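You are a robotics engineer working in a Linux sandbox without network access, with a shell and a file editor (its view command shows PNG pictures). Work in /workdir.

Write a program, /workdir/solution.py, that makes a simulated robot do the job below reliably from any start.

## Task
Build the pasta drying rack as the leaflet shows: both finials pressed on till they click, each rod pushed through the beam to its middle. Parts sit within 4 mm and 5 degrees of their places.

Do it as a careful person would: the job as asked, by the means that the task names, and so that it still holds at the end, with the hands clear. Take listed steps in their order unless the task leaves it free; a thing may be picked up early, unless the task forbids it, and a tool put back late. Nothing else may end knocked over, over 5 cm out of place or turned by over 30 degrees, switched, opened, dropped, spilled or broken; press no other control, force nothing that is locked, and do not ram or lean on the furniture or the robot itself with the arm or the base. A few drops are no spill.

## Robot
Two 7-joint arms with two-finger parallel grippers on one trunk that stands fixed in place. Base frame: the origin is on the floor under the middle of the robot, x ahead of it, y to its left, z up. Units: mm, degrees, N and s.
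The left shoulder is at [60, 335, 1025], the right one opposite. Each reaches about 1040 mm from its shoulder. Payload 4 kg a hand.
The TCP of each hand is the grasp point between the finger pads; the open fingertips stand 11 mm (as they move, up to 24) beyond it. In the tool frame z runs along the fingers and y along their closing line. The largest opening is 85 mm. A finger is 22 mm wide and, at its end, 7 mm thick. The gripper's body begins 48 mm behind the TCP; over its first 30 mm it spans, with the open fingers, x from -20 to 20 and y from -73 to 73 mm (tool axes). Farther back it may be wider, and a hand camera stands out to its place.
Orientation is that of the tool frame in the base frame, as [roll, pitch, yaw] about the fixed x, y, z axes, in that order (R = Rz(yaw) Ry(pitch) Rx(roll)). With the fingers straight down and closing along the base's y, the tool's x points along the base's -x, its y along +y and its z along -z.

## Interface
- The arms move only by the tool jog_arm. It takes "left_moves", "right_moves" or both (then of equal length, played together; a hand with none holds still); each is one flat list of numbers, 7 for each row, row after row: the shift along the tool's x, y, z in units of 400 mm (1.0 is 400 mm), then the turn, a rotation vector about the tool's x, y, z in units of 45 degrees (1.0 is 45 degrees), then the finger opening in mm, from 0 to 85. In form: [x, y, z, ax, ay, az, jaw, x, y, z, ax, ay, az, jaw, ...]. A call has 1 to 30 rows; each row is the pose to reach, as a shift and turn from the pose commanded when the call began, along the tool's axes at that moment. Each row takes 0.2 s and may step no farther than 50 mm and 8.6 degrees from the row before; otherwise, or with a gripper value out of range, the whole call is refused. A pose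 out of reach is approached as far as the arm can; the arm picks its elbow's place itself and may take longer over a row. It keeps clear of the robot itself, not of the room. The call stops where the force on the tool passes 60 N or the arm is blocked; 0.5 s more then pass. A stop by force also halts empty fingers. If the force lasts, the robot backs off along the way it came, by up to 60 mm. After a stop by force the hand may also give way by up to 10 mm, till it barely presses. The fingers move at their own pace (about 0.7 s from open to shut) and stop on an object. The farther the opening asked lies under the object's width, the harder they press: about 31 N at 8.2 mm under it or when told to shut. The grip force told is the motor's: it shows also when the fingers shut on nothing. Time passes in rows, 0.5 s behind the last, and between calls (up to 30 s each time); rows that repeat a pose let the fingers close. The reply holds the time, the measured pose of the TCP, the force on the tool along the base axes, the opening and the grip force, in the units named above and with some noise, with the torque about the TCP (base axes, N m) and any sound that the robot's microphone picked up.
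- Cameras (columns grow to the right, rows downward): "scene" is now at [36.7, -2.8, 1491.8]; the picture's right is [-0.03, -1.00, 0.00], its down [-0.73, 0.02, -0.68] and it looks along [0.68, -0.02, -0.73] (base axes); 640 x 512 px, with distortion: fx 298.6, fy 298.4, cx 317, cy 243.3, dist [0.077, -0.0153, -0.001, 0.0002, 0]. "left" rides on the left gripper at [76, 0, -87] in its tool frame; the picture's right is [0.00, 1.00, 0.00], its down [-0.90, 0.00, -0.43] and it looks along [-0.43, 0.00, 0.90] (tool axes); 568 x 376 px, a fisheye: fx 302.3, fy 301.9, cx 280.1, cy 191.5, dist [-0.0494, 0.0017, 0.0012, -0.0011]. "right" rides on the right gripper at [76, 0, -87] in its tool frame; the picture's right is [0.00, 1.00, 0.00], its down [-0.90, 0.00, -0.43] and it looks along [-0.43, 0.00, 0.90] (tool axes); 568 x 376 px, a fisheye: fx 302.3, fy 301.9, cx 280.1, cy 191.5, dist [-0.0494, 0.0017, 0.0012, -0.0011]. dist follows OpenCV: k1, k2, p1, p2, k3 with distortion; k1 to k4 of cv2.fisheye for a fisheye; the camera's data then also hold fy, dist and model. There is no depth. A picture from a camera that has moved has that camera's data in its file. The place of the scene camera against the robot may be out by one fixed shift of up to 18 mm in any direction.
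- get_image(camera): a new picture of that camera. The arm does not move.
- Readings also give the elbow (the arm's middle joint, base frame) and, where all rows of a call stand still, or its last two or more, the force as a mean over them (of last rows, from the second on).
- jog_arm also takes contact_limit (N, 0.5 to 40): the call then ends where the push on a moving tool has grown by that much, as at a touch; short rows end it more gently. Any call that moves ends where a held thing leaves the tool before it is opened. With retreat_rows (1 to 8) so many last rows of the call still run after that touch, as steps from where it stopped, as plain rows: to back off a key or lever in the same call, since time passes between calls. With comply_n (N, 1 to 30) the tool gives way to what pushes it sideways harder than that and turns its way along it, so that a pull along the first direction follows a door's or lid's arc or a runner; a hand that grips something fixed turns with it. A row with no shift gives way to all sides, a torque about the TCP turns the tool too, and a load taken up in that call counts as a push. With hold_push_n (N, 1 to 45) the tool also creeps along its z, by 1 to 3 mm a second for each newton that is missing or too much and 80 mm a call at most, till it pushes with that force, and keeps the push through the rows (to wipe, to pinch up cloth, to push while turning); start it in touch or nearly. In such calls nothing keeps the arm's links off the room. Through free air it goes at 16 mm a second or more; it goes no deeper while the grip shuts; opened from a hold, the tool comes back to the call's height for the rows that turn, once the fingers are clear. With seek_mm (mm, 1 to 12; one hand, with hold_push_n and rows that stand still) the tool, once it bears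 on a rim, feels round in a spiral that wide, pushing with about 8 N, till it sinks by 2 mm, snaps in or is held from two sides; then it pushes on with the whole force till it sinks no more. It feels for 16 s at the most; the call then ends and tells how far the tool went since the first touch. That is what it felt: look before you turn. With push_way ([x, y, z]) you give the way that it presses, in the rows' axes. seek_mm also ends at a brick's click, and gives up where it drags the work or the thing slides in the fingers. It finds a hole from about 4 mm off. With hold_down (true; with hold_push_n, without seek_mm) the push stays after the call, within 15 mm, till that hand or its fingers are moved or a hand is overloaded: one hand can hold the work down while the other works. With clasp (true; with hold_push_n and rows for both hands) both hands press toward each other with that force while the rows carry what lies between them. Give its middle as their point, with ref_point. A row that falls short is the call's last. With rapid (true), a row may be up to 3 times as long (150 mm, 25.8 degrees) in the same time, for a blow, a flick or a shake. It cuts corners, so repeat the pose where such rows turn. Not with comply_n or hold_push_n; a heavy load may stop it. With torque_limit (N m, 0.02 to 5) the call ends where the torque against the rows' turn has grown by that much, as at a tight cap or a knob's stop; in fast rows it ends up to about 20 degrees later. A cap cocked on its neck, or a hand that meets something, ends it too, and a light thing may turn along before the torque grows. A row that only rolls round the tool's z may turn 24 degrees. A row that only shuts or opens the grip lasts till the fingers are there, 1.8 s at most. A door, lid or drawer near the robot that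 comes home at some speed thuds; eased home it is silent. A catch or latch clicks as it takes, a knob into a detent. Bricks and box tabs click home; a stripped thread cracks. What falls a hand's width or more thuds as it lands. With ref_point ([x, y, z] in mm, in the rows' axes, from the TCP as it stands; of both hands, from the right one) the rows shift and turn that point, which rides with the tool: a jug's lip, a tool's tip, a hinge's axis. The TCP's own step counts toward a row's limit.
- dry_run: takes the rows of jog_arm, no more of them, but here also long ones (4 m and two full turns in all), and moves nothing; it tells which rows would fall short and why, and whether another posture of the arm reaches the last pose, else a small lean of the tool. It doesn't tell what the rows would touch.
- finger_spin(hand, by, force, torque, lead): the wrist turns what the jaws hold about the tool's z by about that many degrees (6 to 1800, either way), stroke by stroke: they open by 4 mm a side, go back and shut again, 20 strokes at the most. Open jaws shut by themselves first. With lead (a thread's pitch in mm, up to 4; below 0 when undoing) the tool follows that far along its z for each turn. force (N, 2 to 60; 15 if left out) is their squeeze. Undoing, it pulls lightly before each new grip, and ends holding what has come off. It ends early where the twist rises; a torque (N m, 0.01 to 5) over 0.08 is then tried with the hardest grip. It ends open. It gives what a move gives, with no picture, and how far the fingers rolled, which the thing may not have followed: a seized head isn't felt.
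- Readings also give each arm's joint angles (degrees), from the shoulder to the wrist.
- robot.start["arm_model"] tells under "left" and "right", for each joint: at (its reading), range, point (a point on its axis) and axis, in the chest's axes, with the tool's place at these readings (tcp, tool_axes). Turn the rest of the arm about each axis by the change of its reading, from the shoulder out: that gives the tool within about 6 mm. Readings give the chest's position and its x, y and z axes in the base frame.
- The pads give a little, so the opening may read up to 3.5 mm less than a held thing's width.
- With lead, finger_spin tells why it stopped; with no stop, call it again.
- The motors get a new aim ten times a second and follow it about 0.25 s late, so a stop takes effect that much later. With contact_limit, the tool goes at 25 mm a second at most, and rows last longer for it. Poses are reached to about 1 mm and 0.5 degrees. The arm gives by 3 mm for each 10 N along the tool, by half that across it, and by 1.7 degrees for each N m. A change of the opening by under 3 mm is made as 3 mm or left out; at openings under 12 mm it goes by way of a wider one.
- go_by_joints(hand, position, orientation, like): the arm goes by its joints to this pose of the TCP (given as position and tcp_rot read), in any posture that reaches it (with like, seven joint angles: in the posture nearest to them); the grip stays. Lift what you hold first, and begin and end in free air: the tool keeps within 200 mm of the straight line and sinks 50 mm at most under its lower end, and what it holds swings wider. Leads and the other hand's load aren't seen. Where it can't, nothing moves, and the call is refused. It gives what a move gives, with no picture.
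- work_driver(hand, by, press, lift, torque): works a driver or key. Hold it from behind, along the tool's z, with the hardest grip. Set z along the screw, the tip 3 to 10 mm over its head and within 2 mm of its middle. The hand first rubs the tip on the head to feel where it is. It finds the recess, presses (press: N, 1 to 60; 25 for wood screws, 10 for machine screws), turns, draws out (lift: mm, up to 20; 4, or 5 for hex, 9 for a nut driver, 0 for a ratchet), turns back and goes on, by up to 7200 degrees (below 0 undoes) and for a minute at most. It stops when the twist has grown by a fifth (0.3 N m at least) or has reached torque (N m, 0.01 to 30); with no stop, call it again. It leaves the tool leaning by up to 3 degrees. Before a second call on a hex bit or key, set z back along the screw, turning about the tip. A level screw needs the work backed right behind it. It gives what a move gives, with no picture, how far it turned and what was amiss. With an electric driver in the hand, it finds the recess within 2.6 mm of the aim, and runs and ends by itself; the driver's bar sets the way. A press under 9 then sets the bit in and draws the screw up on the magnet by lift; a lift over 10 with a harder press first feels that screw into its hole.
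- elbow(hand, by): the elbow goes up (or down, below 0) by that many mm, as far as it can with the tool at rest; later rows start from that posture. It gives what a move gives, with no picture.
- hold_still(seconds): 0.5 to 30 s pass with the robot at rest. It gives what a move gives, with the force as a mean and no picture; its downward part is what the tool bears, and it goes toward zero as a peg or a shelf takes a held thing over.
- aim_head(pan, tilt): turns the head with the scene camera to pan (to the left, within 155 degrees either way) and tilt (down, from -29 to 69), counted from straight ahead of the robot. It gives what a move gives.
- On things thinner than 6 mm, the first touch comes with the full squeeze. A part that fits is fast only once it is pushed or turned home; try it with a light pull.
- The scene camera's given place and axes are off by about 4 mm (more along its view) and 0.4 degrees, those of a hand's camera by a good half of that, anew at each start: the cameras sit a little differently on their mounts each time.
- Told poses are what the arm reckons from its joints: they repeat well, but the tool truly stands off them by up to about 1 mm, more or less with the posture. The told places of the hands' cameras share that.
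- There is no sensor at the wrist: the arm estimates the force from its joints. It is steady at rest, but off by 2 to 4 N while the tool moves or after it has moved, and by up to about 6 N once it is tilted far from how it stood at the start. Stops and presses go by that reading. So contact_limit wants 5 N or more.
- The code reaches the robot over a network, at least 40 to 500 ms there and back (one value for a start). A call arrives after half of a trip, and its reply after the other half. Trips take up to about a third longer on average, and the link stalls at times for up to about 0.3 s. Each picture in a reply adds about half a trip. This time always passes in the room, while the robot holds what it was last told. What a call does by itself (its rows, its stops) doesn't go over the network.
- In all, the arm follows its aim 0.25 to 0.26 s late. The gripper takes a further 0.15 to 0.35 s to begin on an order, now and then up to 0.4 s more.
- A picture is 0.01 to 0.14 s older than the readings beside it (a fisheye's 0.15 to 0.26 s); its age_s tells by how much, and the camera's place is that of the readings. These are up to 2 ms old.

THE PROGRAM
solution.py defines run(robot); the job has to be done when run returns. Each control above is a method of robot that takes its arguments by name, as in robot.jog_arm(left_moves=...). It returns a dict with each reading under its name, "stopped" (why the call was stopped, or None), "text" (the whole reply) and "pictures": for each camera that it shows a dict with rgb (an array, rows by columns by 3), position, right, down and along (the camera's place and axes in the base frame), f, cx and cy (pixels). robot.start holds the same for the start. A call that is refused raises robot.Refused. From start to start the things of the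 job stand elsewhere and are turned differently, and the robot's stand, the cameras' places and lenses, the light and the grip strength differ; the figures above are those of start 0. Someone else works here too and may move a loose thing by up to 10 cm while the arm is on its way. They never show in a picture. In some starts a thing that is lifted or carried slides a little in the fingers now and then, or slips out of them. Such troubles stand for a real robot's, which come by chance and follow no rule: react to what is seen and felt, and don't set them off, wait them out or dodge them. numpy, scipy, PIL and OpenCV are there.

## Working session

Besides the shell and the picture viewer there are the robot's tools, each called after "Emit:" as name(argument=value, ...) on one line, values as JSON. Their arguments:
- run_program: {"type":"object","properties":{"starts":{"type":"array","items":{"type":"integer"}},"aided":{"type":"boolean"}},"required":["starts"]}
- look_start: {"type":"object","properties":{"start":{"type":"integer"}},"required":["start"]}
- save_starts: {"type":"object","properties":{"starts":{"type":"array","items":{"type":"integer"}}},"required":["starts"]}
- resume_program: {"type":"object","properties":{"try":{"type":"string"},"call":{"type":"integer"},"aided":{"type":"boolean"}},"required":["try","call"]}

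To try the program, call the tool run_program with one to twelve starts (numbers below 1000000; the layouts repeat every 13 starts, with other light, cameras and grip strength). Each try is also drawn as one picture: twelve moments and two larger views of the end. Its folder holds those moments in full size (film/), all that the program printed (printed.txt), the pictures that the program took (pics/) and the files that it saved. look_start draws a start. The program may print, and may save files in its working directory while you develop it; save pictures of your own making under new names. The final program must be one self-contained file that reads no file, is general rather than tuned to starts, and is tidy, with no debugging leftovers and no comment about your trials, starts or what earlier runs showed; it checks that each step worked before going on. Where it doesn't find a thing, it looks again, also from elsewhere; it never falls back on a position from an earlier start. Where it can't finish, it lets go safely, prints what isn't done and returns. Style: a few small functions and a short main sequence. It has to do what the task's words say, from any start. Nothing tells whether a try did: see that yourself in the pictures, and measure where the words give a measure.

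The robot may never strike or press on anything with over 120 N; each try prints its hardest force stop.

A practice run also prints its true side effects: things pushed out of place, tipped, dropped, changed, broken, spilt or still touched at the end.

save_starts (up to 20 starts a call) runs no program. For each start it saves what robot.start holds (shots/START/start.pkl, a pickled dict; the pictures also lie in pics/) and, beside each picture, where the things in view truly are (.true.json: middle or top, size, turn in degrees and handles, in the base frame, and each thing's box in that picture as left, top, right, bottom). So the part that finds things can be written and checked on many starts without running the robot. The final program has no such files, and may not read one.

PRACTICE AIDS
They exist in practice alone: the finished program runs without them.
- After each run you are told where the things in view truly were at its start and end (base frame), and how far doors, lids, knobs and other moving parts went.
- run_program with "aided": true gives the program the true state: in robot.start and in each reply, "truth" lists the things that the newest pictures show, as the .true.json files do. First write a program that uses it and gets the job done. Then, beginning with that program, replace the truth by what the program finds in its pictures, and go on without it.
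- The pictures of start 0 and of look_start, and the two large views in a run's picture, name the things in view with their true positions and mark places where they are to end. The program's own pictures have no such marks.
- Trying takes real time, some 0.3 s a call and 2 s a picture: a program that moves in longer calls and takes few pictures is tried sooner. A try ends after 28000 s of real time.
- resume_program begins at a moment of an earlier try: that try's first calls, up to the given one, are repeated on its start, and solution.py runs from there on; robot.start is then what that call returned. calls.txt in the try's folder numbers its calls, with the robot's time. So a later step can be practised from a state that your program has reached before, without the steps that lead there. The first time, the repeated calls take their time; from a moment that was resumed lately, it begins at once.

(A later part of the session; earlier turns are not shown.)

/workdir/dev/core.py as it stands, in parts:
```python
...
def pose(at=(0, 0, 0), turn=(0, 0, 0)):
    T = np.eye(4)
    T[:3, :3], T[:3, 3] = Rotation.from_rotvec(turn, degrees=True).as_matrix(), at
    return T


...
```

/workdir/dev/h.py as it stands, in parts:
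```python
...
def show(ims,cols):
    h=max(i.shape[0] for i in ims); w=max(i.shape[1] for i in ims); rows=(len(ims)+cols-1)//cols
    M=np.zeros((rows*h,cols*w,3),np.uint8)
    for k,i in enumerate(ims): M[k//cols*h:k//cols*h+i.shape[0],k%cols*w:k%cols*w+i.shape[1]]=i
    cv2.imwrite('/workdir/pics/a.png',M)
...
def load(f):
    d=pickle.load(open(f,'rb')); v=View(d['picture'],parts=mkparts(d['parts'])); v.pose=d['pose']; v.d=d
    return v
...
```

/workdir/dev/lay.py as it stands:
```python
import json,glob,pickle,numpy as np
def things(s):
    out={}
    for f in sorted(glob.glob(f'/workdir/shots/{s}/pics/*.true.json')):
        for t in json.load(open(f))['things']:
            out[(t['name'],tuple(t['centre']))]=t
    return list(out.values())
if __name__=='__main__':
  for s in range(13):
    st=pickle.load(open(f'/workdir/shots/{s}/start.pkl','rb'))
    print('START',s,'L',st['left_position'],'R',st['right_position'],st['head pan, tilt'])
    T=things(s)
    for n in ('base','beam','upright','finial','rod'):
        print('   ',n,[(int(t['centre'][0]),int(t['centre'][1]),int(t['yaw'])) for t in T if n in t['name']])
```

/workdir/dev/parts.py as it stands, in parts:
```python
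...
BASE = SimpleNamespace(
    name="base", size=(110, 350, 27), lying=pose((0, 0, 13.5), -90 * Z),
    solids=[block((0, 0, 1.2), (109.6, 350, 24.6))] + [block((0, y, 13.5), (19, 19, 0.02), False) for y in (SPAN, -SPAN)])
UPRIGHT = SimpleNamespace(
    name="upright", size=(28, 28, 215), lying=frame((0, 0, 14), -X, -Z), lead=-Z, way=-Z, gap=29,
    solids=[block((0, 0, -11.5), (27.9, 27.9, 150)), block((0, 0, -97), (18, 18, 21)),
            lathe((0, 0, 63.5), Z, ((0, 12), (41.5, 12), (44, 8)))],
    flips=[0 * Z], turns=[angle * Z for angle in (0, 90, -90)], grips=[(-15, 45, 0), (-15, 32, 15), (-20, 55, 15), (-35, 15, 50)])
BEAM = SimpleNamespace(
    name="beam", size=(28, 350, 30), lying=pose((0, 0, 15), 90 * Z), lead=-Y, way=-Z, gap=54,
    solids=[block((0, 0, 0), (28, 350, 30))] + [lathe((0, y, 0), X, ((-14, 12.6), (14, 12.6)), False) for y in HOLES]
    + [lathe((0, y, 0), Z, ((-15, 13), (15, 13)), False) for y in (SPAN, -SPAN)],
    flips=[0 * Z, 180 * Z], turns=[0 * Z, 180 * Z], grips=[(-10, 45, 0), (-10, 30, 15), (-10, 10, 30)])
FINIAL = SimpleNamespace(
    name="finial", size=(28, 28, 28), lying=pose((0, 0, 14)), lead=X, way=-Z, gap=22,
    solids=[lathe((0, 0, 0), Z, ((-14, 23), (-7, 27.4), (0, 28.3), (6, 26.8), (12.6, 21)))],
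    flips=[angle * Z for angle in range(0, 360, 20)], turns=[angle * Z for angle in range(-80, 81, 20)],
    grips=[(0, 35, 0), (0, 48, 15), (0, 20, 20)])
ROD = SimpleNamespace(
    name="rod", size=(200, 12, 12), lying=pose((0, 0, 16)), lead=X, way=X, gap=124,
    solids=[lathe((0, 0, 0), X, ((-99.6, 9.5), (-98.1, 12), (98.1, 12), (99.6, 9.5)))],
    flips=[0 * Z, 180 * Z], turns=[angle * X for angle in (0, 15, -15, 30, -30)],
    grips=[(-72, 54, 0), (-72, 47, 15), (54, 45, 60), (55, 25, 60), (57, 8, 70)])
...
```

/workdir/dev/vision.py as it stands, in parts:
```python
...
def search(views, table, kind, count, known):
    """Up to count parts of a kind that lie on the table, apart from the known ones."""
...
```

View /workdir/pics/a.png

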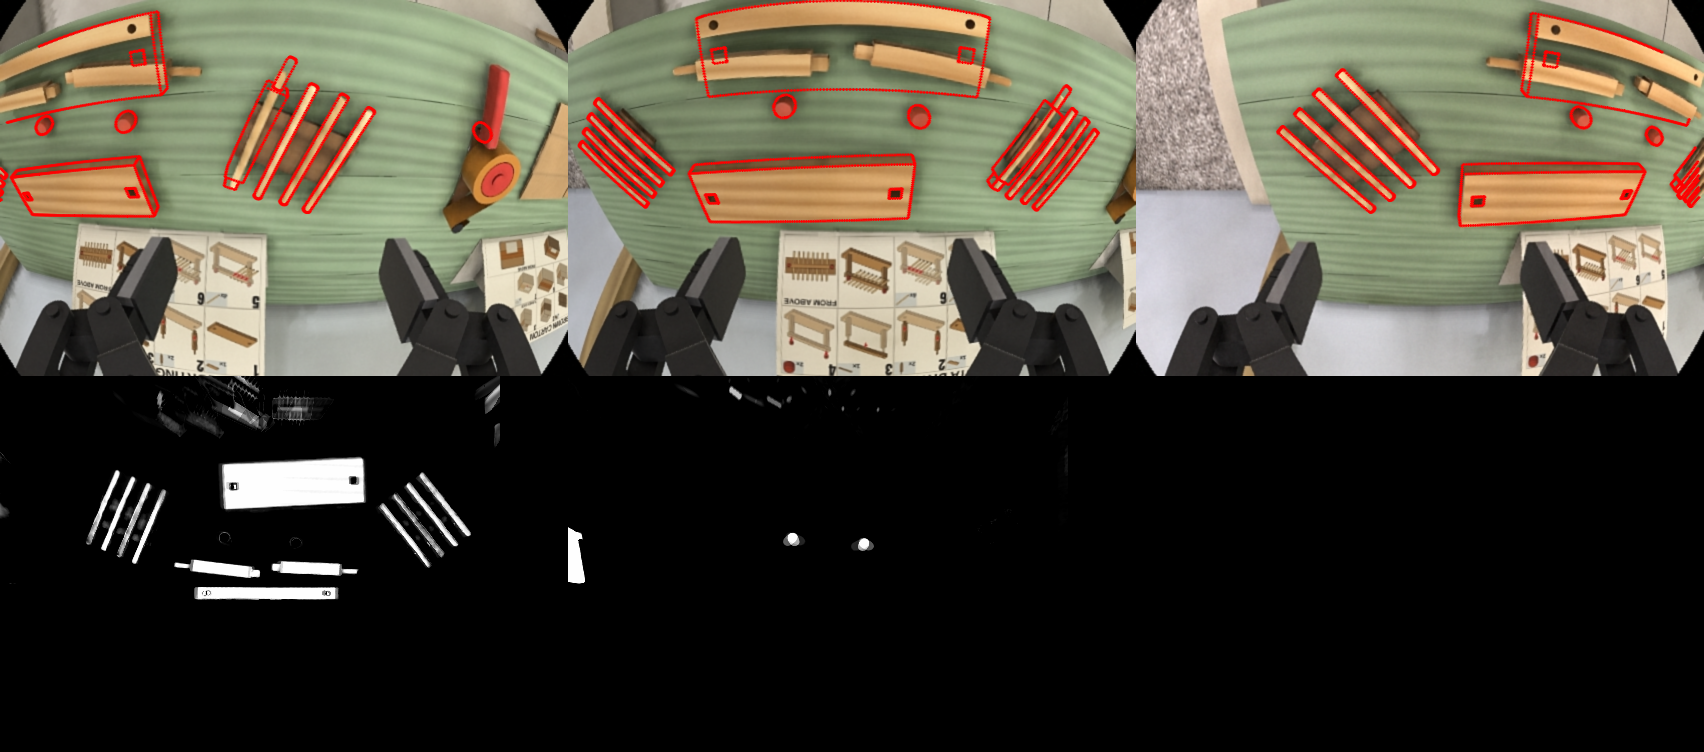

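```bash
cd /workdir/dev; cat > t14.py <<'E'
from h import *
import io,contextlib
for s in (0,1,2,3,4,5,6,7,8,9,10,12):
    d=f'/workdir/runs/019_start{s}/'; table=pickle.load(open(d+'table.pkl','rb')); vs=[load(d+f'v00{i}.pkl') for i in (4,5,6)]
    known=[]; t=time.time(); T=things(s); out=[]; buf=io.StringIO()
    for kind,n in ((BASE,1),(BEAM,1),(UPRIGHT,2),(FINIAL,2),(ROD,8)):
        b=io.StringIO()
        with contextlib.redirect_stdout(b): f=search(vs,table,kind,n+1,known)[:n]
        known+=f
        v=np.array([l.split()[2:] for l in b.getvalue().splitlines()],float)
        e=[min(np.linalg.norm(p.pose[:3,3]-x['centre']) for x in T if kind.name in x['name'] and 'rest' not in x['name']) for p in f]
        out.append(f"{kind.name}:{len(f)} e{max(e+[0]):.1f} {v[:n].min(0).tolist() if len(v) else ''} {v[n:].max(0).tolist() if len(v)>n else ''}")
    print(s,round(time.time()-t,1),' | '.join(out))
E
python3 t14.py
```

```text
0 3.9 base:1 e2.7 [0.94, 1.0, 0.98] [0.44, 0.53, 0.09] | beam:1 e1.5 [0.87, 0.97, 0.94] [0.66, 0.38, 0.23] | upright:2 e1.8 [0.87, 0.89, 0.77] [0.51, 0.52, 0.3] | finial:2 e3.4 [0.78, 1.0, 1.0] [0.71, 0.67, 0.52] | rod:8 e4.5 [0.49, 0.86, 0.29] 
1 3.4 base:1 e2.8 [0.92, 0.99, 0.98] [0.4, 0.38, 0.17] | beam:1 e2.1 [0.88, 0.89, 0.81] [0.62, 0.5, 0.26] | upright:2 e2.0 [0.87, 0.96, 0.87] [0.5, 0.52, 0.2] | finial:2 e2.5 [0.77, 1.0, 1.0] [0.62, 0.5, 0.45] | rod:8 e3.1 [0.47, 0.86, 0.29] 
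2 3.6 base:1 e1.7 [0.94, 1.0, 0.99] [0.37, 0.32, 0.02] | beam:1 e1.4 [0.88, 0.93, 0.84] [0.78, 0.47, 0.29] | upright:2 e0.7 [0.86, 0.96, 0.85] [0.41, 0.54, 0.3] | finial:2 e2.2 [0.77, 1.0, 1.0] [0.65, 0.52, 0.42] | rod:8 e5.0 [0.56, 0.86, 0.27] 
3 3.8 base:1 e2.0 [0.91, 1.0, 1.0] [0.42, 0.25, 0.12] | beam:1 e0.9 [0.91, 0.88, 0.81] [0.67, 0.44, 0.22] | upright:2 e1.2 [0.88, 0.96, 0.92] [0.44, 0.5, 0.32] | finial:2 e2.7 [0.8, 1.0, 1.0] [0.72, 0.54, 0.45] | rod:8 e2.0 [0.54, 0.87, 0.33] [0.36, 0.44, 0.08]
4 3.5 base:1 e1.3 [0.91, 1.0, 1.0]  | beam:1 e1.1 [0.87, 0.96, 0.93] [0.5, 0.46, 0.2] | upright:2 e1.4 [0.85, 0.96, 0.87] [0.38, 0.52, 0.32] | finial:2 e1.8 [0.77, 0.38, 0.32] [0.74, 1.0, 1.0] | rod:8 e4.3 [0.43, 0.83, 0.25] 
5 3.3 base:1 e1.1 [0.92, 1.0, 1.0] [0.35, 0.42, 0.16] | beam:1 e1.1 [0.88, 0.91, 0.85] [0.58, 0.42, 0.18] | upright:2 e1.4 [0.88, 0.92, 0.68] [0.43, 0.65, 0.43] | finial:2 e3.4 [0.8, 1.0, 1.0] [0.61, 0.52, 0.52] | rod:8 e4.7 [0.56, 0.85, 0.26] 
6 3.6 base:1 e2.0 [0.92, 1.0, 1.0] [0.41, 0.28, 0.17] | beam:1 e1.6 [0.85, 0.91, 0.88] [0.58, 0.43, 0.22] | upright:2 e0.8 [0.85, 0.93, 0.87] [0.46, 0.59, 0.3] | finial:2 e2.1 [0.73, 0.44, 0.45] [0.64, 0.87, 0.75] | rod:8 e3.0 [0.55, 0.86, 0.28] [0.36, 0.47, 0.1]
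7 3.3 base:1 e1.0 [0.89, 1.0, 0.99] [0.43, 0.36, 0.15] | beam:1 e2.0 [0.9, 0.9, 0.84] [0.68, 0.52, 0.32] | upright:2 e2.8 [0.86, 0.92, 0.83] [0.45, 0.54, 0.09] | finial:2 e1.5 [0.73, 0.75, 0.63] [0.64, 0.56, 0.43] | rod:8 e3.8 [0.46, 0.86, 0.28] 
8 3.6 base:1 e2.2 [0.94, 1.0, 1.0] [0.42, 0.36, 0.13] | beam:1 e2.6 [0.89, 0.91, 0.84] [0.63, 0.48, 0.25] | upright:2 e1.8 [0.9, 0.92, 0.8] [0.4, 0.54, 0.33] | finial:2 e3.8 [0.75, 1.0, 1.0] [0.75, 0.47, 0.42] | rod:8 e5.6 [0.41, 0.86, 0.29] 
9 3.6 base:1 e1.7 [0.87, 1.0, 1.0] [0.36, 0.42, 0.23] | beam:1 e0.8 [0.89, 0.94, 0.92] [0.55, 0.39, 0.12] | upright:2 e1.6 [0.88, 0.86, 0.76] [0.43, 0.57, 0.33] | finial:2 e5.2 [0.77, 0.25, 0.22] [0.77, 0.98, 0.97] | rod:8 e2.7 [0.67, 0.94, 0.66] [0.36, 0.34, 0.03]
10 3.7 base:1 e1.8 [0.91, 1.0, 1.0] [0.47, 0.42, 0.21] | beam:1 e1.2 [0.91, 0.87, 0.81] [0.71, 0.37, 0.23] | upright:2 e0.7 [0.89, 0.83, 0.74] [0.42, 0.37, 0.27] | finial:2 e2.1 [0.8, 1.0, 1.0] [0.75, 0.66, 0.46] | rod:8 e1.6 [0.55, 0.92, 0.57] [0.36, 0.64, 0.29]
12 3.2 base:1 e0.9 [0.91, 0.99, 0.98] [0.38, 0.36, 0.11] | beam:1 e0.6 [0.8, 1.0, 1.0] [0.67, 0.57, 0.36] | upright:2 e1.8 [0.77, 0.95, 0.83] [0.46, 0.6, 0.21] | finial:2 e2.5 [0.73, 1.0, 1.0] [0.64, 0.47, 0.36] | rod:8 e3.1 [0.41, 0.84, 0.25] 
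```

```bash
cd /workdir/dev; cat exp.py e3.py e4.py e5.py e6.py e7.py e8.py e9.py t12.py
```

```text
def dirv(a): return np.array([np.cos(np.radians(a)),np.sin(np.radians(a)),0])
def up(T,d): return pose(np.asarray(d,float)*(Z if np.isscalar(d) else 1))@T
s=np.sqrt(.5)
TW=[((70,-555,1355),(250,-408,1267)),((124,-571,1422),(335,-455,1455)),((124,-571,1422),(260,-504,1626)),((165,-605,968),(337,-487,935)),((165,-605,968),(387,-592,1030)),((124,-571,1422),(-50,-650,1100))]
ROOM=[box(pose((800,400,640)),(640,2000,200)),box(pose((997,79,873)),(193,420,265)),box(pose((-30,0,1200)),(140,140,900)),box(pose((0,0,1530)),(260,260,200))]+[stick(a,b,50) for a,b in TW]
BASE=pose((794,-82,767),(0,0,3))
def world(n):
    b=list(ROOM)+[box(pose((680,0,755)),(400,1000,30))]
    if n>=1: b.append(box(BASE@pose((0,150,100)),(28,28,200)))
    if n>=2: b.append(box(BASE@pose((0,-150,100)),(28,28,200)))
    if n>=3: b.append(box(BASE@pose((0,0,165)),(28,350,30)))
    return b
def upright(a,c,u,hole,f,n):
    G=frame(c+u*15+Z*13.5,-s*u-s*Z,-s*u+s*Z)
    a.travel([up(G,90),G],world(n))
    a.move(up(G,30),jaw=44); a.move(G,step=15); a.move(jaw=0)
    held=inv(a.pose)@frame(c-u*107.5,u,Z); held[1,3]=0
    a.load=np.array([(*apply(held,(0,0,z)),22) for z in range(10,215,30)])
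    a.move(up(G,100))
    P=frame(hole,Z,-f)@inv(held)
    a.travel([up(P,50),up(P,-20),up(P,-90*f)],world(n))
    a.move(up(P,6)); a.move(up(P,-32),step=4,contact_limit=10)
    a.move(up(a.aim,1),jaw=60); a.load=np.zeros((0,4))
    a.move(up(P,-100*f+10*Z)); snap(a,a.side+'up',names=['upright','base'])
def arms(robot):
    if 'arm_model' not in robot.start:
        print('no arm model',list(robot.start)); robot.start['arm_model']=pickle.load(open('/workdir/shots/0/start.pkl','rb'))['arm_model']
    L,R=Arm(robot,'left'),Arm(robot,'right'); L.other,R.other=R,L
    return L,R
def lookpose(eye,tgt,up=Z):
    a=unit(np.asarray(tgt,float)-eye); d=-unit(up-a*(up@a))
    z=0.9028*a-0.43*d; x=-0.43*a-0.9028*d
    R=frame(z,x); return np.asarray(eye,float)-R@[76,0,-87],R
def gq(b,h,q):
    k=Kin(b.r.start,h); q=np.array(q,float); p,R,_,_=k.fk(q[None])
    r=b.call('go_by_joints',hand=h,position=p[0].tolist(),orientation=Rot.from_matrix(R[0]).as_euler('xyz',degrees=True).tolist(),like=q.tolist())
    b.cmd[h]=(p[0],R[0]); show(r,h,f'gbj {np.round(p[0],1)} {np.round(q)}')
def run(robot):
    b=Bot(robot)
    b.move('left',[450,400,1100])
    b.move('right',[500,-300,1000])
    gq(b,'right',[50,50,70,70,-40,60,-150])
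    gq(b,'right',[50,80,80,60,-60,40,-150])
    for pan,tilt in [(-50,20),(-90,20),(-130,20),(-50,60),(-90,60),(-130,60)]:
        b.call('aim_head',pan=pan,tilt=tilt); b.snap('scene','s0')
    for i,eye in enumerate([(450,100,1300),(600,0,1300),(500,-100,1400),(300,-50,1400),(300,-150,1250)]):
        p,R=lookpose(np.array(eye,float),(200,-500,1180),-Z)
        try:
            goq(b,'left',[(p,R)]); b.snap('left',f'l{i}')
        except robot.Refused as e: print(e)
def dirv(a): return np.array([np.cos(np.radians(a)),np.sin(np.radians(a)),0])
def up(T,d): return pose(np.asarray(d,float)*(Z if np.isscalar(d) else 1))@T
s=np.sqrt(.5)
TW=[((70,-555,1355),(250,-408,1267)),((124,-571,1422),(335,-455,1455)),((124,-571,1422),(260,-504,1626)),((165,-605,968),(337,-487,935)),((165,-605,968),(387,-592,1030)),((124,-571,1422),(-50,-650,1100))]
ROOM=[box(pose((800,400,640)),(640,2000,200)),box(pose((997,79,873)),(193,420,265)),box(pose((-30,0,1200)),(140,140,900)),box(pose((0,0,1530)),(260,260,200))]+[stick(a,b,50) for a,b in TW]
BASE=pose((794,-82,767),(0,0,3))
def world(n):
    b=list(ROOM)+[box(pose((680,0,755)),(400,1000,30))]
    if n>=1: b.append(box(BASE@pose((0,150,100)),(28,28,200)))
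    if n>=2: b.append(box(BASE@pose((0,-150,100)),(28,28,200)))
    if n>=3: b.append(box(BASE@pose((0,0,165)),(28,350,30)))
    return b
def upright(a,c,u,hole,f,n):
    G=frame(c+u*15+Z*13.5,-s*u-s*Z,-s*u+s*Z)
    a.travel([up(G,90),G],world(n))
    a.move(up(G,30),jaw=44); a.move(G,step=15); a.move(jaw=0)
    held=inv(a.pose)@frame(c-u*107.5,u,Z); held[1,3]=0
    a.load=np.array([(*apply(held,(0,0,z)),22) for z in range(10,215,30)])
    a.move(up(G,100))
    P=frame(hole,Z,-f)@inv(held)
    a.travel([up(P,50),up(P,-20),up(P,-90*f)],world(n))
    a.move(up(P,6)); a.move(up(P,-32),step=4,contact_limit=10)
    a.move(up(a.aim,1),jaw=60); a.load=np.zeros((0,4))
    a.move(up(P,-100*f+10*Z)); snap(a,a.side+'up',names=['upright','base'])
def arms(robot):
    L,R=Arm(robot,'left'),Arm(robot,'right'); L.other,R.other=R,L
    return L,R
def run(robot):
    L,R=arms(robot); f=dirv(3)
    R.move(frame((500,-300,1000),-Z,-X))
    upright(L,np.array([584,108,754.]),dirv(83),apply(BASE,(0,150,0)),f,0)
    L.travel([frame((600,330,1000),-Z,-Y)],world(1))
    upright(R,np.array([584,-137,754.]),dirv(-92),apply(BASE,(0,-150,0)),f,1)
    R.travel([frame((600,-380,1000),-Z,Y)],world(2))
    # beam
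    B=frame((523,-15,755),Z,X)
    G=B@frame((0,10,12.5),(0,-1,-1),(0,-1,1))
    L.travel([up(G,90),G],world(2)); L.move(up(G,30),jaw=44); L.move(G,step=15); L.move(jaw=0); snap(L,'bgrip')
    held=inv(L.pose)@B
    L.move(up(G,170)); L.move(up(L.aim,X*80)); snap(L,'blift',names=['beam'])
    B=L.pose@held
    G2=B@frame((-8,-45,0),(1,0.6,0),(-0.6,1,0))
    back=G2@pose((0,0,-90))
    R.move(jaw=60)
    L.load=np.zeros((0,4))
    c,q=R.posture([G2@pose((0,0,-130))],world(2)); print(c,q)
    R.travel([G2@pose((0,0,-130))],world(2)); snap(R,'hpre',names=['beam'])
    R.move(G2,step=20); snap(R,'hat'); R.move(jaw=0); snap(R,'hgrip',names=['beam'])
    held=inv(R.pose)@B
    L.move(jaw=50); L.move(L.aim@pose((0,0,-90))); snap(R,'hdone',names=['beam'])
    R.move(up(R.aim,80))
    L.travel([frame((600,330,1100),-Z,-Y)],world(2))
    P=BASE@pose((0,0,165))@inv(held)
    R.move(up(P,80)); R.move(up(P,48)); snap(R,'bover',names=['beam','upright'])
    R.move(up(P,-6),step=4,contact_limit=10); snap(R,'bdown',names=['beam','upright'])
    R.move(jaw=60); R.move(R.aim@pose((0,0,-100))); snap(R,'bdone',names=['beam','upright'])
    snap(R,'sc','scene')
def run(robot):
    L,R=arms(robot); f=dirv(3); L.jaw=0; R.jaw=60
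    B=frame((603.5,-15,924.5),Z,X)
    held=inv(L.pose)@B
    H=frame((600,0,900),(0,s,s),(0,s,-s))
    L.load=np.array([(*apply(held,(0,y,0)),22) for y in range(-165,166,30)])
    L.travel([H@inv(held)],world(2))
    L.load=np.zeros((0,4))
    B=L.pose@held
    G2=B@frame((-4,-45,0),(1,0,0),(0,1,0))
    R.travel([G2@pose((0,0,-120))],world(2)); snap(R,'hpre',names=['beam']); snap(R,'sc0','scene')
    R.move(G2,step=20); snap(R,'hat'); R.move(jaw=0); snap(R,'hgrip',names=['beam'])
    held=inv(R.pose)@B
    L.move(jaw=50); L.move(L.aim@pose((0,0,-90))); snap(R,'hdone',names=['beam'])
    L.travel([frame((600,330,1100),-Z,-Y)],world(2))
    R.load=np.array([(*apply(held,(0,y,0)),22) for y in range(-165,166,30)])
    P=BASE@pose((0,0,165))@inv(held)
    R.travel([up(P,90),P,P@pose((0,0,-100))],world(2))
    R.move(up(P,48)); snap(R,'bover',names=['beam','upright']); snap(R,'sc1','scene',names=['beam','upright'])
    R.move(up(P,-6),step=4,contact_limit=10); snap(R,'bdown',names=['beam','upright'])
    R.move(jaw=60); R.move(R.aim@pose((0,0,-100))); snap(R,'bdone',names=['beam','upright'])
    snap(R,'sc','scene',names=['beam','upright','base'])
def finial2(a,c,pin,f,yaw,grasp=True):
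    g=dirv(yaw)
    G=frame(c+Z*12+g*0,s*g-s*Z,s*g+s*Z)
    if grasp:
        a.travel([up(G,90),G],world(3))
        a.move(up(G,30),jaw=44); snap(a,a.side+'fpre'); a.move(G,step=15); a.move(jaw=0); snap(a,a.side+'fgrip',names=['finial'])
        a.move(up(G,100))
    held=inv(G)@frame(c-Z*14,Z,g); held[1,3]=0
    P=frame(pin,Z,f)@inv(held)
    a.travel([up(P,70),up(P,-20),up(P,-90*f)],world(3))
    a.move(up(P,6)); snap(a,a.side+'fover',names=['finial'])
    for k in range(16):
        if not a.move(up(P,4-2*k),step=4,rest=3): break
        if a.force[2]>45: break
        if k%3==0: snap(a,a.side+'f%d'%k,names=['finial','beam'])
    snap(a,a.side+'fdown',names=['finial','beam'])
    a.move(a.pose); a.move(jaw=60); a.move(up(a.aim,-80*f+40*Z)); snap(a,a.side+'fdone',names=['finial','beam','upright','base'])
def run(robot):
    L,R=arms(robot); f=dirv(3); L.jaw=0; R.jaw=60
    finial2(L,np.array([662,90,754.]),apply(BASE,(0,150,194)),f,-60,False)
def finial(a,c,pin,f,yaw):
    g=dirv(yaw)
    G=frame(c+Z*12+g*0,s*g-s*Z,s*g+s*Z)
    a.travel([up(G,90),G],world(3))
    a.move(up(G,30),jaw=44); a.move(G,step=15); a.move(jaw=0)
    a.move(up(G,100))
    held=inv(G)@frame(c-Z*14,Z,g); held[1,3]=0
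    P=frame(pin,Z,f)@inv(held)
    a.travel([up(P,70),up(P,-20),up(P,-90*f)],world(3))
    a.move(up(P,15-0)@np.eye(4)); a.move(up(P,-60*f+15*Z)); snap(a,a.side+'fover',names=['finial','beam']); a.move(up(P,15))
    for k in range(20):
        if not a.move(up(P,4-3*k),step=4,rest=2): break
        if a.force[2]>40 or 'heard' in a.reply: break
    a.move(up(P,-13)); a.move(jaw=60); a.move(up(a.aim,-80*f+40*Z)); snap(a,a.side+'fdone',names=['finial','beam','upright','base'])
def rod(a,c,yaw,hole,f,tag):
    u=dirv(yaw)
    G=frame(c-u*72+Z*12,s*u-s*Z,s*u+s*Z)
    a.travel([up(G,90),G],world(3))
    a.move(up(G,50),jaw=26); snap(a,tag+'pre'); a.move(G,step=15); a.move(jaw=0); snap(a,tag+'grip')
    held=inv(a.pose)@frame(c,Z,u); held[1,3]=0
    a.load=np.array([(*apply(held,(x,0,0)),12) for x in range(-90,100,30)])
    a.move(up(G,100)); snap(a,tag+'lift')
    P=frame(hole,Z,f)@inv(held)
    a.travel([up(P,-160*f),P],world(3))
    a.move(up(P,-120*f)); r=snap(a,tag+'near',names=['beam'])
    print([ (t['centre'],t['yaw'],t['tilt'],t['foot_top_z']) for t in r['truth'] if 'rod' in t['name'] and t['centre'][2]>800])
    for d in (-114,-110,-105,-98,-90,-80,-60,-30,0):
        a.move(up(P,d*f),step=4,rest=2); r=snap(a,tag+'in%d'%-d,names=['beam'])
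        print([ (t['centre'],t['yaw'],t['tilt'],t['foot_top_z']) for t in r['truth'] if 'rod' in t['name'] and t['centre'][2]>800])
        b=[t for t in r['truth'] if 'beam' in t['name']][0]
        if b['tilt']>4: break
    a.move(jaw=22); a.load=np.zeros((0,4)); a.move(up(a.aim,Z*60-f*40)); r=snap(a,tag+'done',names=['beam','base'])
    print([ (t['centre'],t['yaw'],t['tilt'],t['foot_top_z']) for t in r['truth'] if 'rod' in t['name'] and t['centre'][2]>800])
def run(robot):
    L,R=arms(robot); f=dirv(3); L.jaw=60; R.jaw=60
    L.travel([frame((600,330,1000),-Z,-Y)],world(3))
    finial(R,np.array([649,-89,754.]),apply(BASE,(0,-150,194)),f,30)
    R.travel([frame((600,-380,1000),-Z,Y)],world(3))
    rod(L,np.array([691,279,756.]),-22,apply(BASE,(0,115.5,165)),f,'r0')
def run(robot):
    L,R=arms(robot); f=dirv(3); l=dirv(93); L.jaw=0; R.jaw=60
    P=up(L.pose,120*f); P[:3,3]=(716.1,29.4,943.5)
    tip=apply(BASE,(-14,115.5,165))
    for dy,dz,yaw in ((1.5,0,0),(-1.5,0,0),(0,1.5,0),(0,-1.5,0),(2.5,0,0),(-2.5,0,0),(0,0,2),(0,2.5,0),(0,-2.5,0),(4,0,0)):
        Q=pose(tip)@pose((0,0,0),(0,0,yaw))@pose(-tip)@up(P,dy*l+dz*Z)
        print('=== OFFSET',dy,dz,yaw)
        L.move(up(Q,-122*f))
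        for d in (-106,-98,-70):
            L.move(up(Q,d*f),step=4,rest=2); r=snap(L,'t_%g_%g_%g_%d'%(dy,dz,yaw,-d))
            print('      ',[(t['name'][-4:],t['centre'],t['yaw'],t['tilt'],t['foot_top_z']) for t in r['truth'] if ('rod' in t['name'] and t['centre'][2]>800) or 'beam' in t['name'] or 'base' in t['name']])
            b=[t for t in r['truth'] if 'beam' in t['name']][0]
            if b['centre'][0]>805: break
        L.move(up(Q,-122*f),step=6)
def views(a,tag,world,targets):
    for k,(c,yaw,el,d,roll) in enumerate(targets):
        look=dirv(yaw)*np.cos(np.radians(el))-Z*np.sin(np.radians(el))
        C=frame(np.array(c)-look*d,look,Z+1e-3*dirv(yaw))@pose(turn=(0,0,roll))@pose(turn=(0,12,0))
        T=C@pose((-76,0,87))
        try: a.travel([T],world)
        except Trouble as e: print('skip',k,e); continue
        snap(a,'%s%s%d'%(tag,a.side,k))
def run(robot):
    L,R=arms(robot); W=world(3)
    L.move(jaw=85); R.move(jaw=85)
    c=(794,-82,860)
    views(L,'c',W,[(c,-10,45,330,0),(c,-10,45,330,90),(c,-10,45,330,180),(c,-40,35,330,0),(c,-70,40,380,0),(c,-60,55,330,90),(c,0,25,330,0),((786,68,950),0,20,220,0),((786,68,950),-60,15,220,0),((723,357,756),-20,70,230,0),((723,357,756),-20,70,230,90),((723,357,756),-20,70,230,180)])
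    L.travel([frame((600,330,1000),-Z,-Y)],W)
    views(R,'c',W,[(c,10,45,330,0),(c,10,45,330,90),(c,10,45,330,-90),(c,10,45,330,180),(c,40,35,330,0),(c,70,40,380,0),(c,0,25,330,0),((801,-232,950),0,20,220,0),((801,-232,950),50,15,220,0),((700,-400,756),0,70,230,0),((700,-400,756),0,70,230,90)])
from h import *
for s in map(int,sys.argv[1:]):
    c=fake(s); t=time.time(); c.look=lambda a:None
    try:
        for a in c.arms: a.home=c.resting_posture(a); c.park(a)
        print(s,c.path,round(time.time()-t,1)); c.path=[]
        for spot in ((260,910),(260,590),(260,270)): c.peek(spot); c.path.append('look')
        for a in c.arms: c.park(a)
    except Trouble as e: print(e)
    print('   ',c.path,round(time.time()-t,1))
```

```bash
cd /workdir/runs; ls; for d in 01[0-4]*; do echo == $d; grep -c . $d/printed.txt; done; grep -l snap 0*/printed.txt
```

```text
002_start12
003_start0
004_start0
005_start0
006_start0
007_start0
008_start0
009_start0
010_start0
011_start0
012_start0
013_start0
014_start0
015_start0
016_start0
017_start0
018_start0
018_start12
019_start0
019_start1
019_start10
019_start12
019_start2
019_start3
019_start4
019_start5
019_start6
019_start7
019_start8
019_start9
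== 010_start0
22
== 011_start0
53
== 012_start0
40
== 013_start0
35
== 014_start0
54
008_start0/printed.txt
011_start0/printed.txt
014_start0/printed.txt
015_start0/printed.txt
```

```bash
cd /workdir/runs; cut -c1-230 014_start0/printed.txt | head -60; ls 014_start0 014_start0/pics | head -40
```

```text
REFUSED it found no way there; nothing moved [ -4.  43. -58.  82. -50.   1.  78.] [   6.   50.  -55.   62. -100.  -63.  113.] [   6.   50.  -55.   62. -100.  -63.  113.]
REFUSED it found no way there; nothing moved [ -4.  43. -58.  82. -50.   1.  78.] [  1.  47. -58.  72. -74. -31.  95.] [  5.  51. -57.  62. -98. -64. 112.]
   172.2 l gbj [773.7, -84.4, 1180.6] e[-0.4, -0.1, -0.2] 0.2 F[-2.0, -0.4, 0.5] w27.6/31.1 q[-2, 47, -61, 75, -67, -22, 92] [ -1.  45. -57.  75. -67. -20.  89.]  
   173.8 l gbj [816.7, 0.7, 1131.2] e[-0.2, -0.0, -0.1] 0.2 F[-0.9, -1.6, 1.3] w27.6/30.6 q[4, 47, -53, 69, -85, -40, 101] [  3.  48. -55.  69. -84. -41. 101.]  
   175.7 l gbj [785.7, 67.6, 1056.0] e[-0.4, -0.2, -1.0] 0.3 F[-1.8, -1.1, 2.5] w27.6/30.6 q[6, 49, -52, 62, -102, -61, 112] [   6.   50.  -54.   62. -101.  -62.  113.]  
   176.6 l move [785.7, 67.3, 992.9] e[-0.4, -0.5, -0.1] 0.4 F[-0.7, -0.9, 1.2] w27.6/31.2 q[6, 52, -49, 69, -96, -55, 103]   
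    TRUE rack finial [787.0, 68.0, 981.0] -81.0 0 [967.0, 995.0]
    TRUE rack finial [649.0, -89.0, 754.0] -161.0 0 [740.0, 767.0]
   178.1 l move [786.2, 67.4, 990.6] e[0.1, -0.4, -0.4] 0.3 F[-0.2, -0.4, 1.6] w27.6/30.3 q[6, 52, -49, 69, -96, -55, 103]   
    TRUE rack beam [794.0, -82.0, 932.0] 93.0 0 [917.0, 947.0]
    TRUE rack finial [787.0, 68.0, 979.0] -81.0 0 [965.0, 992.0]
    TRUE rack finial [649.0, -89.0, 754.0] -161.0 0 [740.0, 767.0]
   179.6 l move [786.2, 67.4, 988.2] e[0.1, -0.4, -0.8] 0.3 F[-1.0, -0.8, 2.3] w27.6/30.6 q[6, 52, -49, 69, -96, -55, 103]   
   180.9 l move [786.3, 67.4, 986.5] e[0.2, -0.4, -0.5] 0.3 F[-1.3, -0.2, 2.0] w27.6/31.4 q[6, 52, -49, 69, -96, -55, 103]   
   182.3 l move [786.1, 67.4, 984.8] e[-0.0, -0.4, -0.2] 0.3 F[-1.1, -0.2, 2.5] w27.6/30.7 q[6, 52, -49, 70, -96, -55, 102]   
    TRUE rack beam [794.0, -82.0, 932.0] 93.0 0 [917.0, 947.0]
    TRUE rack finial [787.0, 68.0, 973.0] -81.0 0 [959.0, 987.0]
    TRUE rack finial [649.0, -89.0, 754.0] -161.0 0 [740.0, 767.0]
   183.7 l move [785.8, 67.4, 984.3] e[-0.3, -0.4, 1.3] 0.3 F[-1.6, 0.0, 5.1] w27.6/30.5 q[6, 52, -48, 70, -96, -55, 102]   
   185.1 l move [785.9, 67.4, 981.4] e[-0.2, -0.4, 0.4] 0.3 F[-1.7, -1.1, 1.5] w27.6/30.6 q[6, 52, -48, 70, -96, -55, 102]   
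   186.4 l move [785.8, 67.2, 979.0] e[-0.3, -0.6, 0.0] 0.3 F[-1.6, -0.5, 1.7] w27.6/30.5 q[6, 53, -48, 70, -95, -54, 102]   
    TRUE rack beam [794.0, -82.0, 932.0] 93.0 0 [917.0, 947.0]
    TRUE rack finial [787.0, 68.0, 967.0] -81.0 0 [953.0, 981.0]
    TRUE rack finial [649.0, -89.0, 754.0] -161.0 0 [740.0, 767.0]
   187.9 l move [785.7, 67.5, 977.0] e[-0.4, -0.3, 0.0] 0.3 F[-1.2, -0.9, 1.9] w27.6/30.8 q[6, 53, -48, 70, -95, -54, 101]   
   189.2 l move [785.6, 67.3, 974.8] e[-0.5, -0.5, -0.2] 0.3 F[-1.4, -1.4, 1.8] w27.6/31.3 q[6, 53, -48, 70, -95, -54, 101]   
   190.6 l move [785.5, 67.4, 974.1] e[-0.6, -0.4, 1.1] 0.4 F[-1.0, -1.3, 4.4] w27.6/30.8 q[6, 53, -48, 71, -95, -54, 101]   
    TRUE rack beam [794.0, -82.0, 932.0] 93.0 0 [917.0, 947.0]
    TRUE rack finial [786.0, 68.0, 962.0] -81.0 0 [948.0, 976.0]
    TRUE rack finial [649.0, -89.0, 754.0] -161.0 0 [740.0, 767.0]
   192.0 l move [785.5, 67.3, 974.1] e[-0.6, -0.5, 3.1] 0.5 F[-1.2, -1.2, 6.0] w27.6/30.9 q[6, 53, -48, 71, -95, -54, 101]   
   193.4 l move [785.6, 67.2, 974.0] e[-0.5, -0.6, 5.0] 0.6 F[-1.3, -1.1, 8.1] w27.6/30.7 q[6, 53, -48, 71, -94, -54, 100]   
   194.8 l move [785.6, 67.4, 973.9] e[-0.5, -0.4, 6.9] 0.7 F[-1.5, -1.7, 10.1] w27.6/31.2 q[6, 53, -48, 71, -94, -54, 100]   
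    TRUE rack beam [794.0, -82.0, 932.0] 93.0 0 [917.0, 947.0]
    TRUE rack finial [787.0, 68.0, 962.0] -81.0 0 [948.0, 976.0]
    TRUE rack finial [649.0, -89.0, 754.0] -161.0 0 [740.0, 767.0]
   196.2 l move [786.1, 67.3, 972.9] e[-0.0, -0.5, 7.9] 0.8 F[-1.9, -0.9, 11.4] w27.6/31.1 q[6, 53, -48, 71, -94, -54, 100]   {'heard': 'snap'}
   197.6 l move [786.5, 67.5, 973.0] e[0.4, -0.3, 10.0] 0.9 F[-2.3, -1.4, 12.9] w27.6/31.0 q[6, 53, -48, 71, -94, -53, 100]   
   199.5 l move [787.4, 67.0, 971.5] e[1.3, -0.8, 10.5] 0.6 F[-3.4, -0.7, 22.6] w27.6/31.0 q[6, 53, -47, 71, -94, -53, 100]   
    TRUE rack beam [795.0, -83.0, 932.0] 93.0 1 [917.0, 947.0]
    TRUE rack finial [788.0, 68.0, 961.0] -80.0 1 [947.0, 975.0]
    TRUE rack finial [649.0, -89.0, 754.0] -161.0 0 [740.0, 767.0]
    TRUE rack beam [795.0, -83.0, 932.0] 93.0 1 [917.0, 947.0]
    TRUE rack finial [788.0, 68.0, 961.0] -80.0 1 [947.0, 975.0]
    TRUE rack finial [649.0, -89.0, 754.0] -161.0 0 [740.0, 767.0]
   200.5 l move [787.4, 67.0, 971.5] e[0.0, 0.0, 0.0] 0.1 F[-3.4, -0.5, 22.4] w27.6/30.7 q[6, 53, -47, 71, -94, -53, 100]   
   202.2 l move [787.6, 66.8, 970.6] e[0.2, -0.2, -0.9] 0.1 F[-0.8, -1.3, 1.4] w60.3/0.1 q[6, 53, -47, 71, -94, -53, 100]   
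   203.4 l move [706.7, 64.6, 993.2] e[-0.8, 1.8, -18.3] 1.4 F[-0.9, -1.4, 0.9] w60.3/0.0 q[6, 44, -49, 84, -97, -56, 93]   
    TRUE pasta rack base [794.0, -82.0, 753.0] -87.0 0 [740.0, 767.0]
    TRUE rack upright [787.0, 68.0, 854.0] -177.0 0 [746.0, 961.0]
    TRUE rack upright [802.0, -232.0, 854.0] 3.0 0 [746.0, 961.0]
    TRUE rack beam [794.0, -82.0, 932.0] 93.0 0 [917.0, 947.0]
    TRUE rack finial [787.0, 68.0, 961.0] -80.0 0 [947.0, 975.0]
    TRUE rack finial [649.0, -89.0, 754.0] -161.0 0 [740.0, 767.0]
014_start0:
calls.txt
film
film.png
leftf0.pkl
leftf12.pkl
leftf15.pkl
leftf3.pkl
leftf6.pkl
leftf9.pkl
leftfdone.pkl
leftfdown.pkl
leftfover.pkl
pics
printed.txt
solution.py

014_start0/pics:
115_left.json
115_left.png
117_left.json
117_left.png
122_left.json
122_left.png
126_left.json
126_left.png
130_left.json
130_left.png
135_left.json
135_left.png
139_left.json
139_left.png
140_left.json
140_left.png
145_left.json
145_left.png
```

```bash
cd /workdir/runs; grep -n "def move" -A22 014_start0/solution.py | head -40; sed -n 128,146p 014_start0/calls.txt | cut -c1-260; cut -c1-200 015_start0/printed.txt | grep -v TRUE | head -32
```

```text
192:    def move(self, T=None, jaw=None, step=40.0, rest=0, **options):
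193-        """Straight move to T; true if it was not stopped."""
194-        way = inv(self.aim) @ (self.aim if T is None else T)
195-        row = np.concatenate([way[:3, 3] / 400, turn_of(way) / 45])
196-        count = int(max(np.linalg.norm(row[:3]) * 400 / step, np.linalg.norm(row[3:]) * 45 / 7)) + 1
197-        self.jaw = self.jaw if jaw is None else float(jaw)
198-        shares = np.concatenate([np.linspace(0, 1, min(count, 30 - rest) + 1)[1:], np.ones(rest)])
199-        rows = [float(v) for share in shares for v in (*row * share, self.jaw)]
200-        self.read(self.robot.jog_arm(**{self.side + "_moves": rows}, **options))
201-        done = not self.reply["stopped"]
202-        if done:
203-            self.aim = self.aim @ way
204-        else:
205-            share = np.clip(unit(way[:3, 3] + 1e-9) @ (inv(self.aim) @ self.pose)[:3, 3] / (np.linalg.norm(way[:3, 3]) + 1e-9), 0, 1)
206-            self.aim = self.aim @ pose(way[:3, 3] * share, turn_of(way) * share)
207-        LOG(self, 'move', options or '')
208-        if "now the measured" in self.reply["text"] or "hold_push_n" in options or np.linalg.norm((self.aim - self.pose)[:3, 3]) > 10:
209-            self.aim = self.pose
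210-        return done
211-
212-
213-import pickle
214-def LOG(a, tag, extra=''):
   207.3 l gbj [794.3, 5.4, 1095.1] e[0.5, 0.4, -0.2] 0.1 F[0.0, -0.3, 0.7] w60.3/0.1 q[5, 39, -21, 76, -51, 11, 94] [  4.  39. -22.  76. -49.  11.  92.]  
   211.4 l gbj [599.9, 330.1, 1000.3] e[-0.1, 0.1, 0.3] 0.4 F[-0.4, -0.4, -0.2] w60.3/0.0 q[2, 33, 4, 69, -2, 78, 92] [ 3. 34.  6. 69. -3. 78. 92.]  
   214.7 r gbj [655.6, -123.0, 923.6] e[-0.0, 0.3, -0.0] 0.3 F[0.3, -0.2, 0.7] w60.1/0.0 q[34, 43, 48, 91, -75, 62, 115] [ 33.  42.  45.  91. -74.  61. 115.]  
   217.8 r gbj [649.0, -89.2, 855.9] e[0.0, -0.2, -0.1] 0.2 F[1.2, 1.0, 1.7] w60.1/0.0 q[49, 47, 46, 113, -122, 40, 115] [  48.   47.   45.  113. -122.   39.  115.]  
   219.2 r move [648.5, -89.4, 795.5] e[-0.5, -0.4, -0.5] 0.3 F[2.4, 0.0, 0.4] w43.9/0.1 q[48, 56, 46, 113, -132, 46, 121]   
   220.2 r move [649.1, -88.9, 766.3] e[0.1, 0.1, 0.3] 0.2 F[1.4, 0.6, 1.4] w43.9/0.1 q[48, 60, 45, 113, -137, 48, 124]   
   222.0 r move [649.1, -89.7, 766.0] e[0.1, -0.7, 0.0] 0.2 F[1.7, 0.4, 1.5] w27.3/31.3 q[48, 61, 45, 113, -137, 48, 124]   
   223.3 r move [648.8, -89.3, 866.7] e[-0.2, -0.3, 0.7] 0.2 F[2.2, 0.6, -0.3] w27.3/31.0 q[49, 46, 46, 112, -119, 39, 113]   
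   225.3 r gbj [748.0, -111.9, 1037.7] e[0.2, -0.4, 0.4] 0.3 F[1.3, 0.5, 1.1] w27.3/30.8 q[48, 42, 61, 97, -108, 48, 90] [  47.   42.   61.   97. -108.   48.   90.]  
   228.8 r gbj [802.0, -232.0, 1056.6] e[0.1, -0.2, -0.4] 0.1 F[2.4, 0.7, 0.3] w27.3/30.3 q[42, 45, 65, 77, -65, 43, 36] [ 42.  45.  66.  77. -66.  44.  37.]  
   229.9 r move [801.3, -232.5, 1002.2] e[-0.6, -0.7, 0.2] 0.1 F[2.0, 0.0, 0.2] w27.3/30.6 q[40, 46, 59, 82, -71, 36, 44]   
   231.0 r move [741.8, -234.5, 1001.4] e[-0.1, 0.4, -0.6] 0.1 F[3.4, -0.6, 0.9] w27.3/30.5 q[46, 40, 59, 95, -74, 30, 52]   
   232.2 r move [801.5, -231.3, 1001.2] e[-0.4, 0.5, -0.8] 0.1 F[1.6, 0.8, 0.6] w27.3/30.9 q[41, 47, 60, 82, -72, 36, 44]   
   233.8 r move [801.8, -231.6, 991.1] e[-0.1, 0.2, 0.1] 0.1 F[1.4, -0.4, 0.8] w27.3/31.0 q[40, 47, 59, 83, -73, 35, 45]   
   234.9 r move [801.9, -231.6, 988.1] e[0.0, 0.2, 0.1] 0.1 F[1.9, -0.2, 0.4] w27.3/30.7 q[40, 48, 59, 83, -74, 35, 46]   
   236.1 r move [801.8, -231.3, 985.3] e[-0.1, 0.5, 0.3] 0.1 F[2.0, -1.3, 0.5] w27.3/30.9 q[40, 48, 58, 83, -74, 34, 46]   
   237.2 r move [801.9, -231.5, 982.1] e[0.0, 0.3, 0.1] 0.0 F[1.9, -1.3, 1.0] w27.3/31.4 q[40, 48, 58, 84, -74, 34, 47]   
   238.4 r move [801.8, -231.4, 978.9] e[-0.1, 0.4, -0.1] 0.1 F[1.8, -1.2, 1.2] w27.3/30.8 q[40, 48, 58, 84, -75, 34, 47]   
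   239.6 r move [801.8, -231.5, 976.0] e[-0.1, 0.3, 0.0] 0.1 F[1.3, -0.9, 1.3] w27.3/31.0 q[40, 48, 57, 84, -75, 33, 48]   
   240.7 r move [801.6, -231.5, 974.6] e[-0.3, 0.3, 1.6] 0.1 F[1.3, -1.1, 3.7] w27.3/31.0 q[40, 48, 57, 84, -76, 33, 48]   
   241.9 r move [801.8, -231.6, 974.5] e[-0.1, 0.2, 4.5] 0.3 F[1.3, -1.1, 6.2] w26.8/30.4 q[40, 48, 56, 84, -76, 33, 49]   
   243.0 r move [802.6, -231.9, 974.2] e[0.7, -0.1, 7.2] 0.4 F[1.0, -0.9, 8.9] w26.8/30.1 q[39, 48, 56, 84, -76, 32, 49]   
   244.2 r move [802.6, -231.8, 973.0] e[0.7, -0.0, 9.0] 0.7 F[0.7, -0.2, 11.0] w26.8/30.4 q[39, 48, 56, 85, -77, 32, 50]   {'heard': 'snap'}
   245.7 r move [801.7, -231.6, 973.6] e[-0.2, 0.2, -0.4] 0.4 F[1.0, 0.2, -1.2] w26.8/30.7 q[39, 48, 56, 84, -75, 33, 48]   
   247.8 r move [802.5, -232.1, 973.7] e[0.6, -0.3, -0.3] 0.2 F[0.7, -1.6, 0.4] w59.5/0.1 q[39, 48, 56, 84, -75, 33, 48]   
   249.1 r move [721.9, -236.2, 1014.8] e[-0.1, -0.2, 0.8] 0.1 F[1.9, -1.1, 0.1] w60.1/0.0 q[49, 37, 62, 98, -72, 30, 52]   
   253.4 r gbj [600.2, -380.3, 999.8] e[0.2, -0.3, -0.2] 0.4 F[2.1, 1.1, 0.1] w59.5/0.1 q[22, 41, 56, 70, -33, 85, 119] [ 24.  43.  61.  69. -37.  87. 121.]  
   256.5 l gbj [636.3, 323.9, 862.9] e[-0.4, -0.7, 0.5] 0.3 F[-1.8, 0.3, 1.8] w60.3/0.0 q[-17, 38, -17, 95, -3, 31, 66] [-17.  38. -18.  95.  -2.  31.  65.]  
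   259.6 l gbj [624.2, 305.9, 857.9] e[-0.0, -0.1, -0.1] 0.2 F[-0.6, 0.0, 0.0] w60.3/0.1 q[-36, 43, -39, 121, -1, -15, 37] [-37.  43. -39. 121.  -2. -15.  39.]  
   260.6 l move [624.6, 306.1, 817.5] e[0.4, 0.1, -0.5] 0.1 F[-1.9, -0.2, 0.9] w26.5/0.0 q[-35, 49, -36, 121, 1, -22, 38]   
   262.0 l move [624.5, 306.0, 767.7] e[0.3, 0.0, -0.3] 0.1 F[-0.5, -0.7, 2.1] w26.5/0.1 q[-33, 56, -34, 121, 4, -28, 40]   
   263.4 l move [624.3, 306.0, 767.5] e[0.1, 0.0, -0.5] 0.2 F[-0.5, -0.7, 2.2] w11.7/30.4 q[-33, 56, -34, 121, 4, -28, 40]   
```

```bash
cd /workdir; ls pics | head -50; cat > dev/t16.py <<'E'
from h import *
ims=[]
for s in (0,3,5):
    d=f'/workdir/runs/019_start{s}/'; v=load(d+'v005.pkl')
    im=v.d['picture']['rgb'][200:376,170:480,::-1][::-1,::-1]
    ims.append(cv2.resize(im,None,fx=4,fy=4,interpolation=cv2.INTER_CUBIC))
im=cv2.imread('/workdir/shots/0/pics/000_scene.png')[120:220,215:355]
ims[2]=cv2.resize(im,None,fx=7,fy=7,interpolation=cv2.INTER_CUBIC)
show([ims[0],ims[2]],1)
E
cd dev; python3 t16.py
```

```text
a.png
b.png
leaf.png
m1.png
m2.png
```

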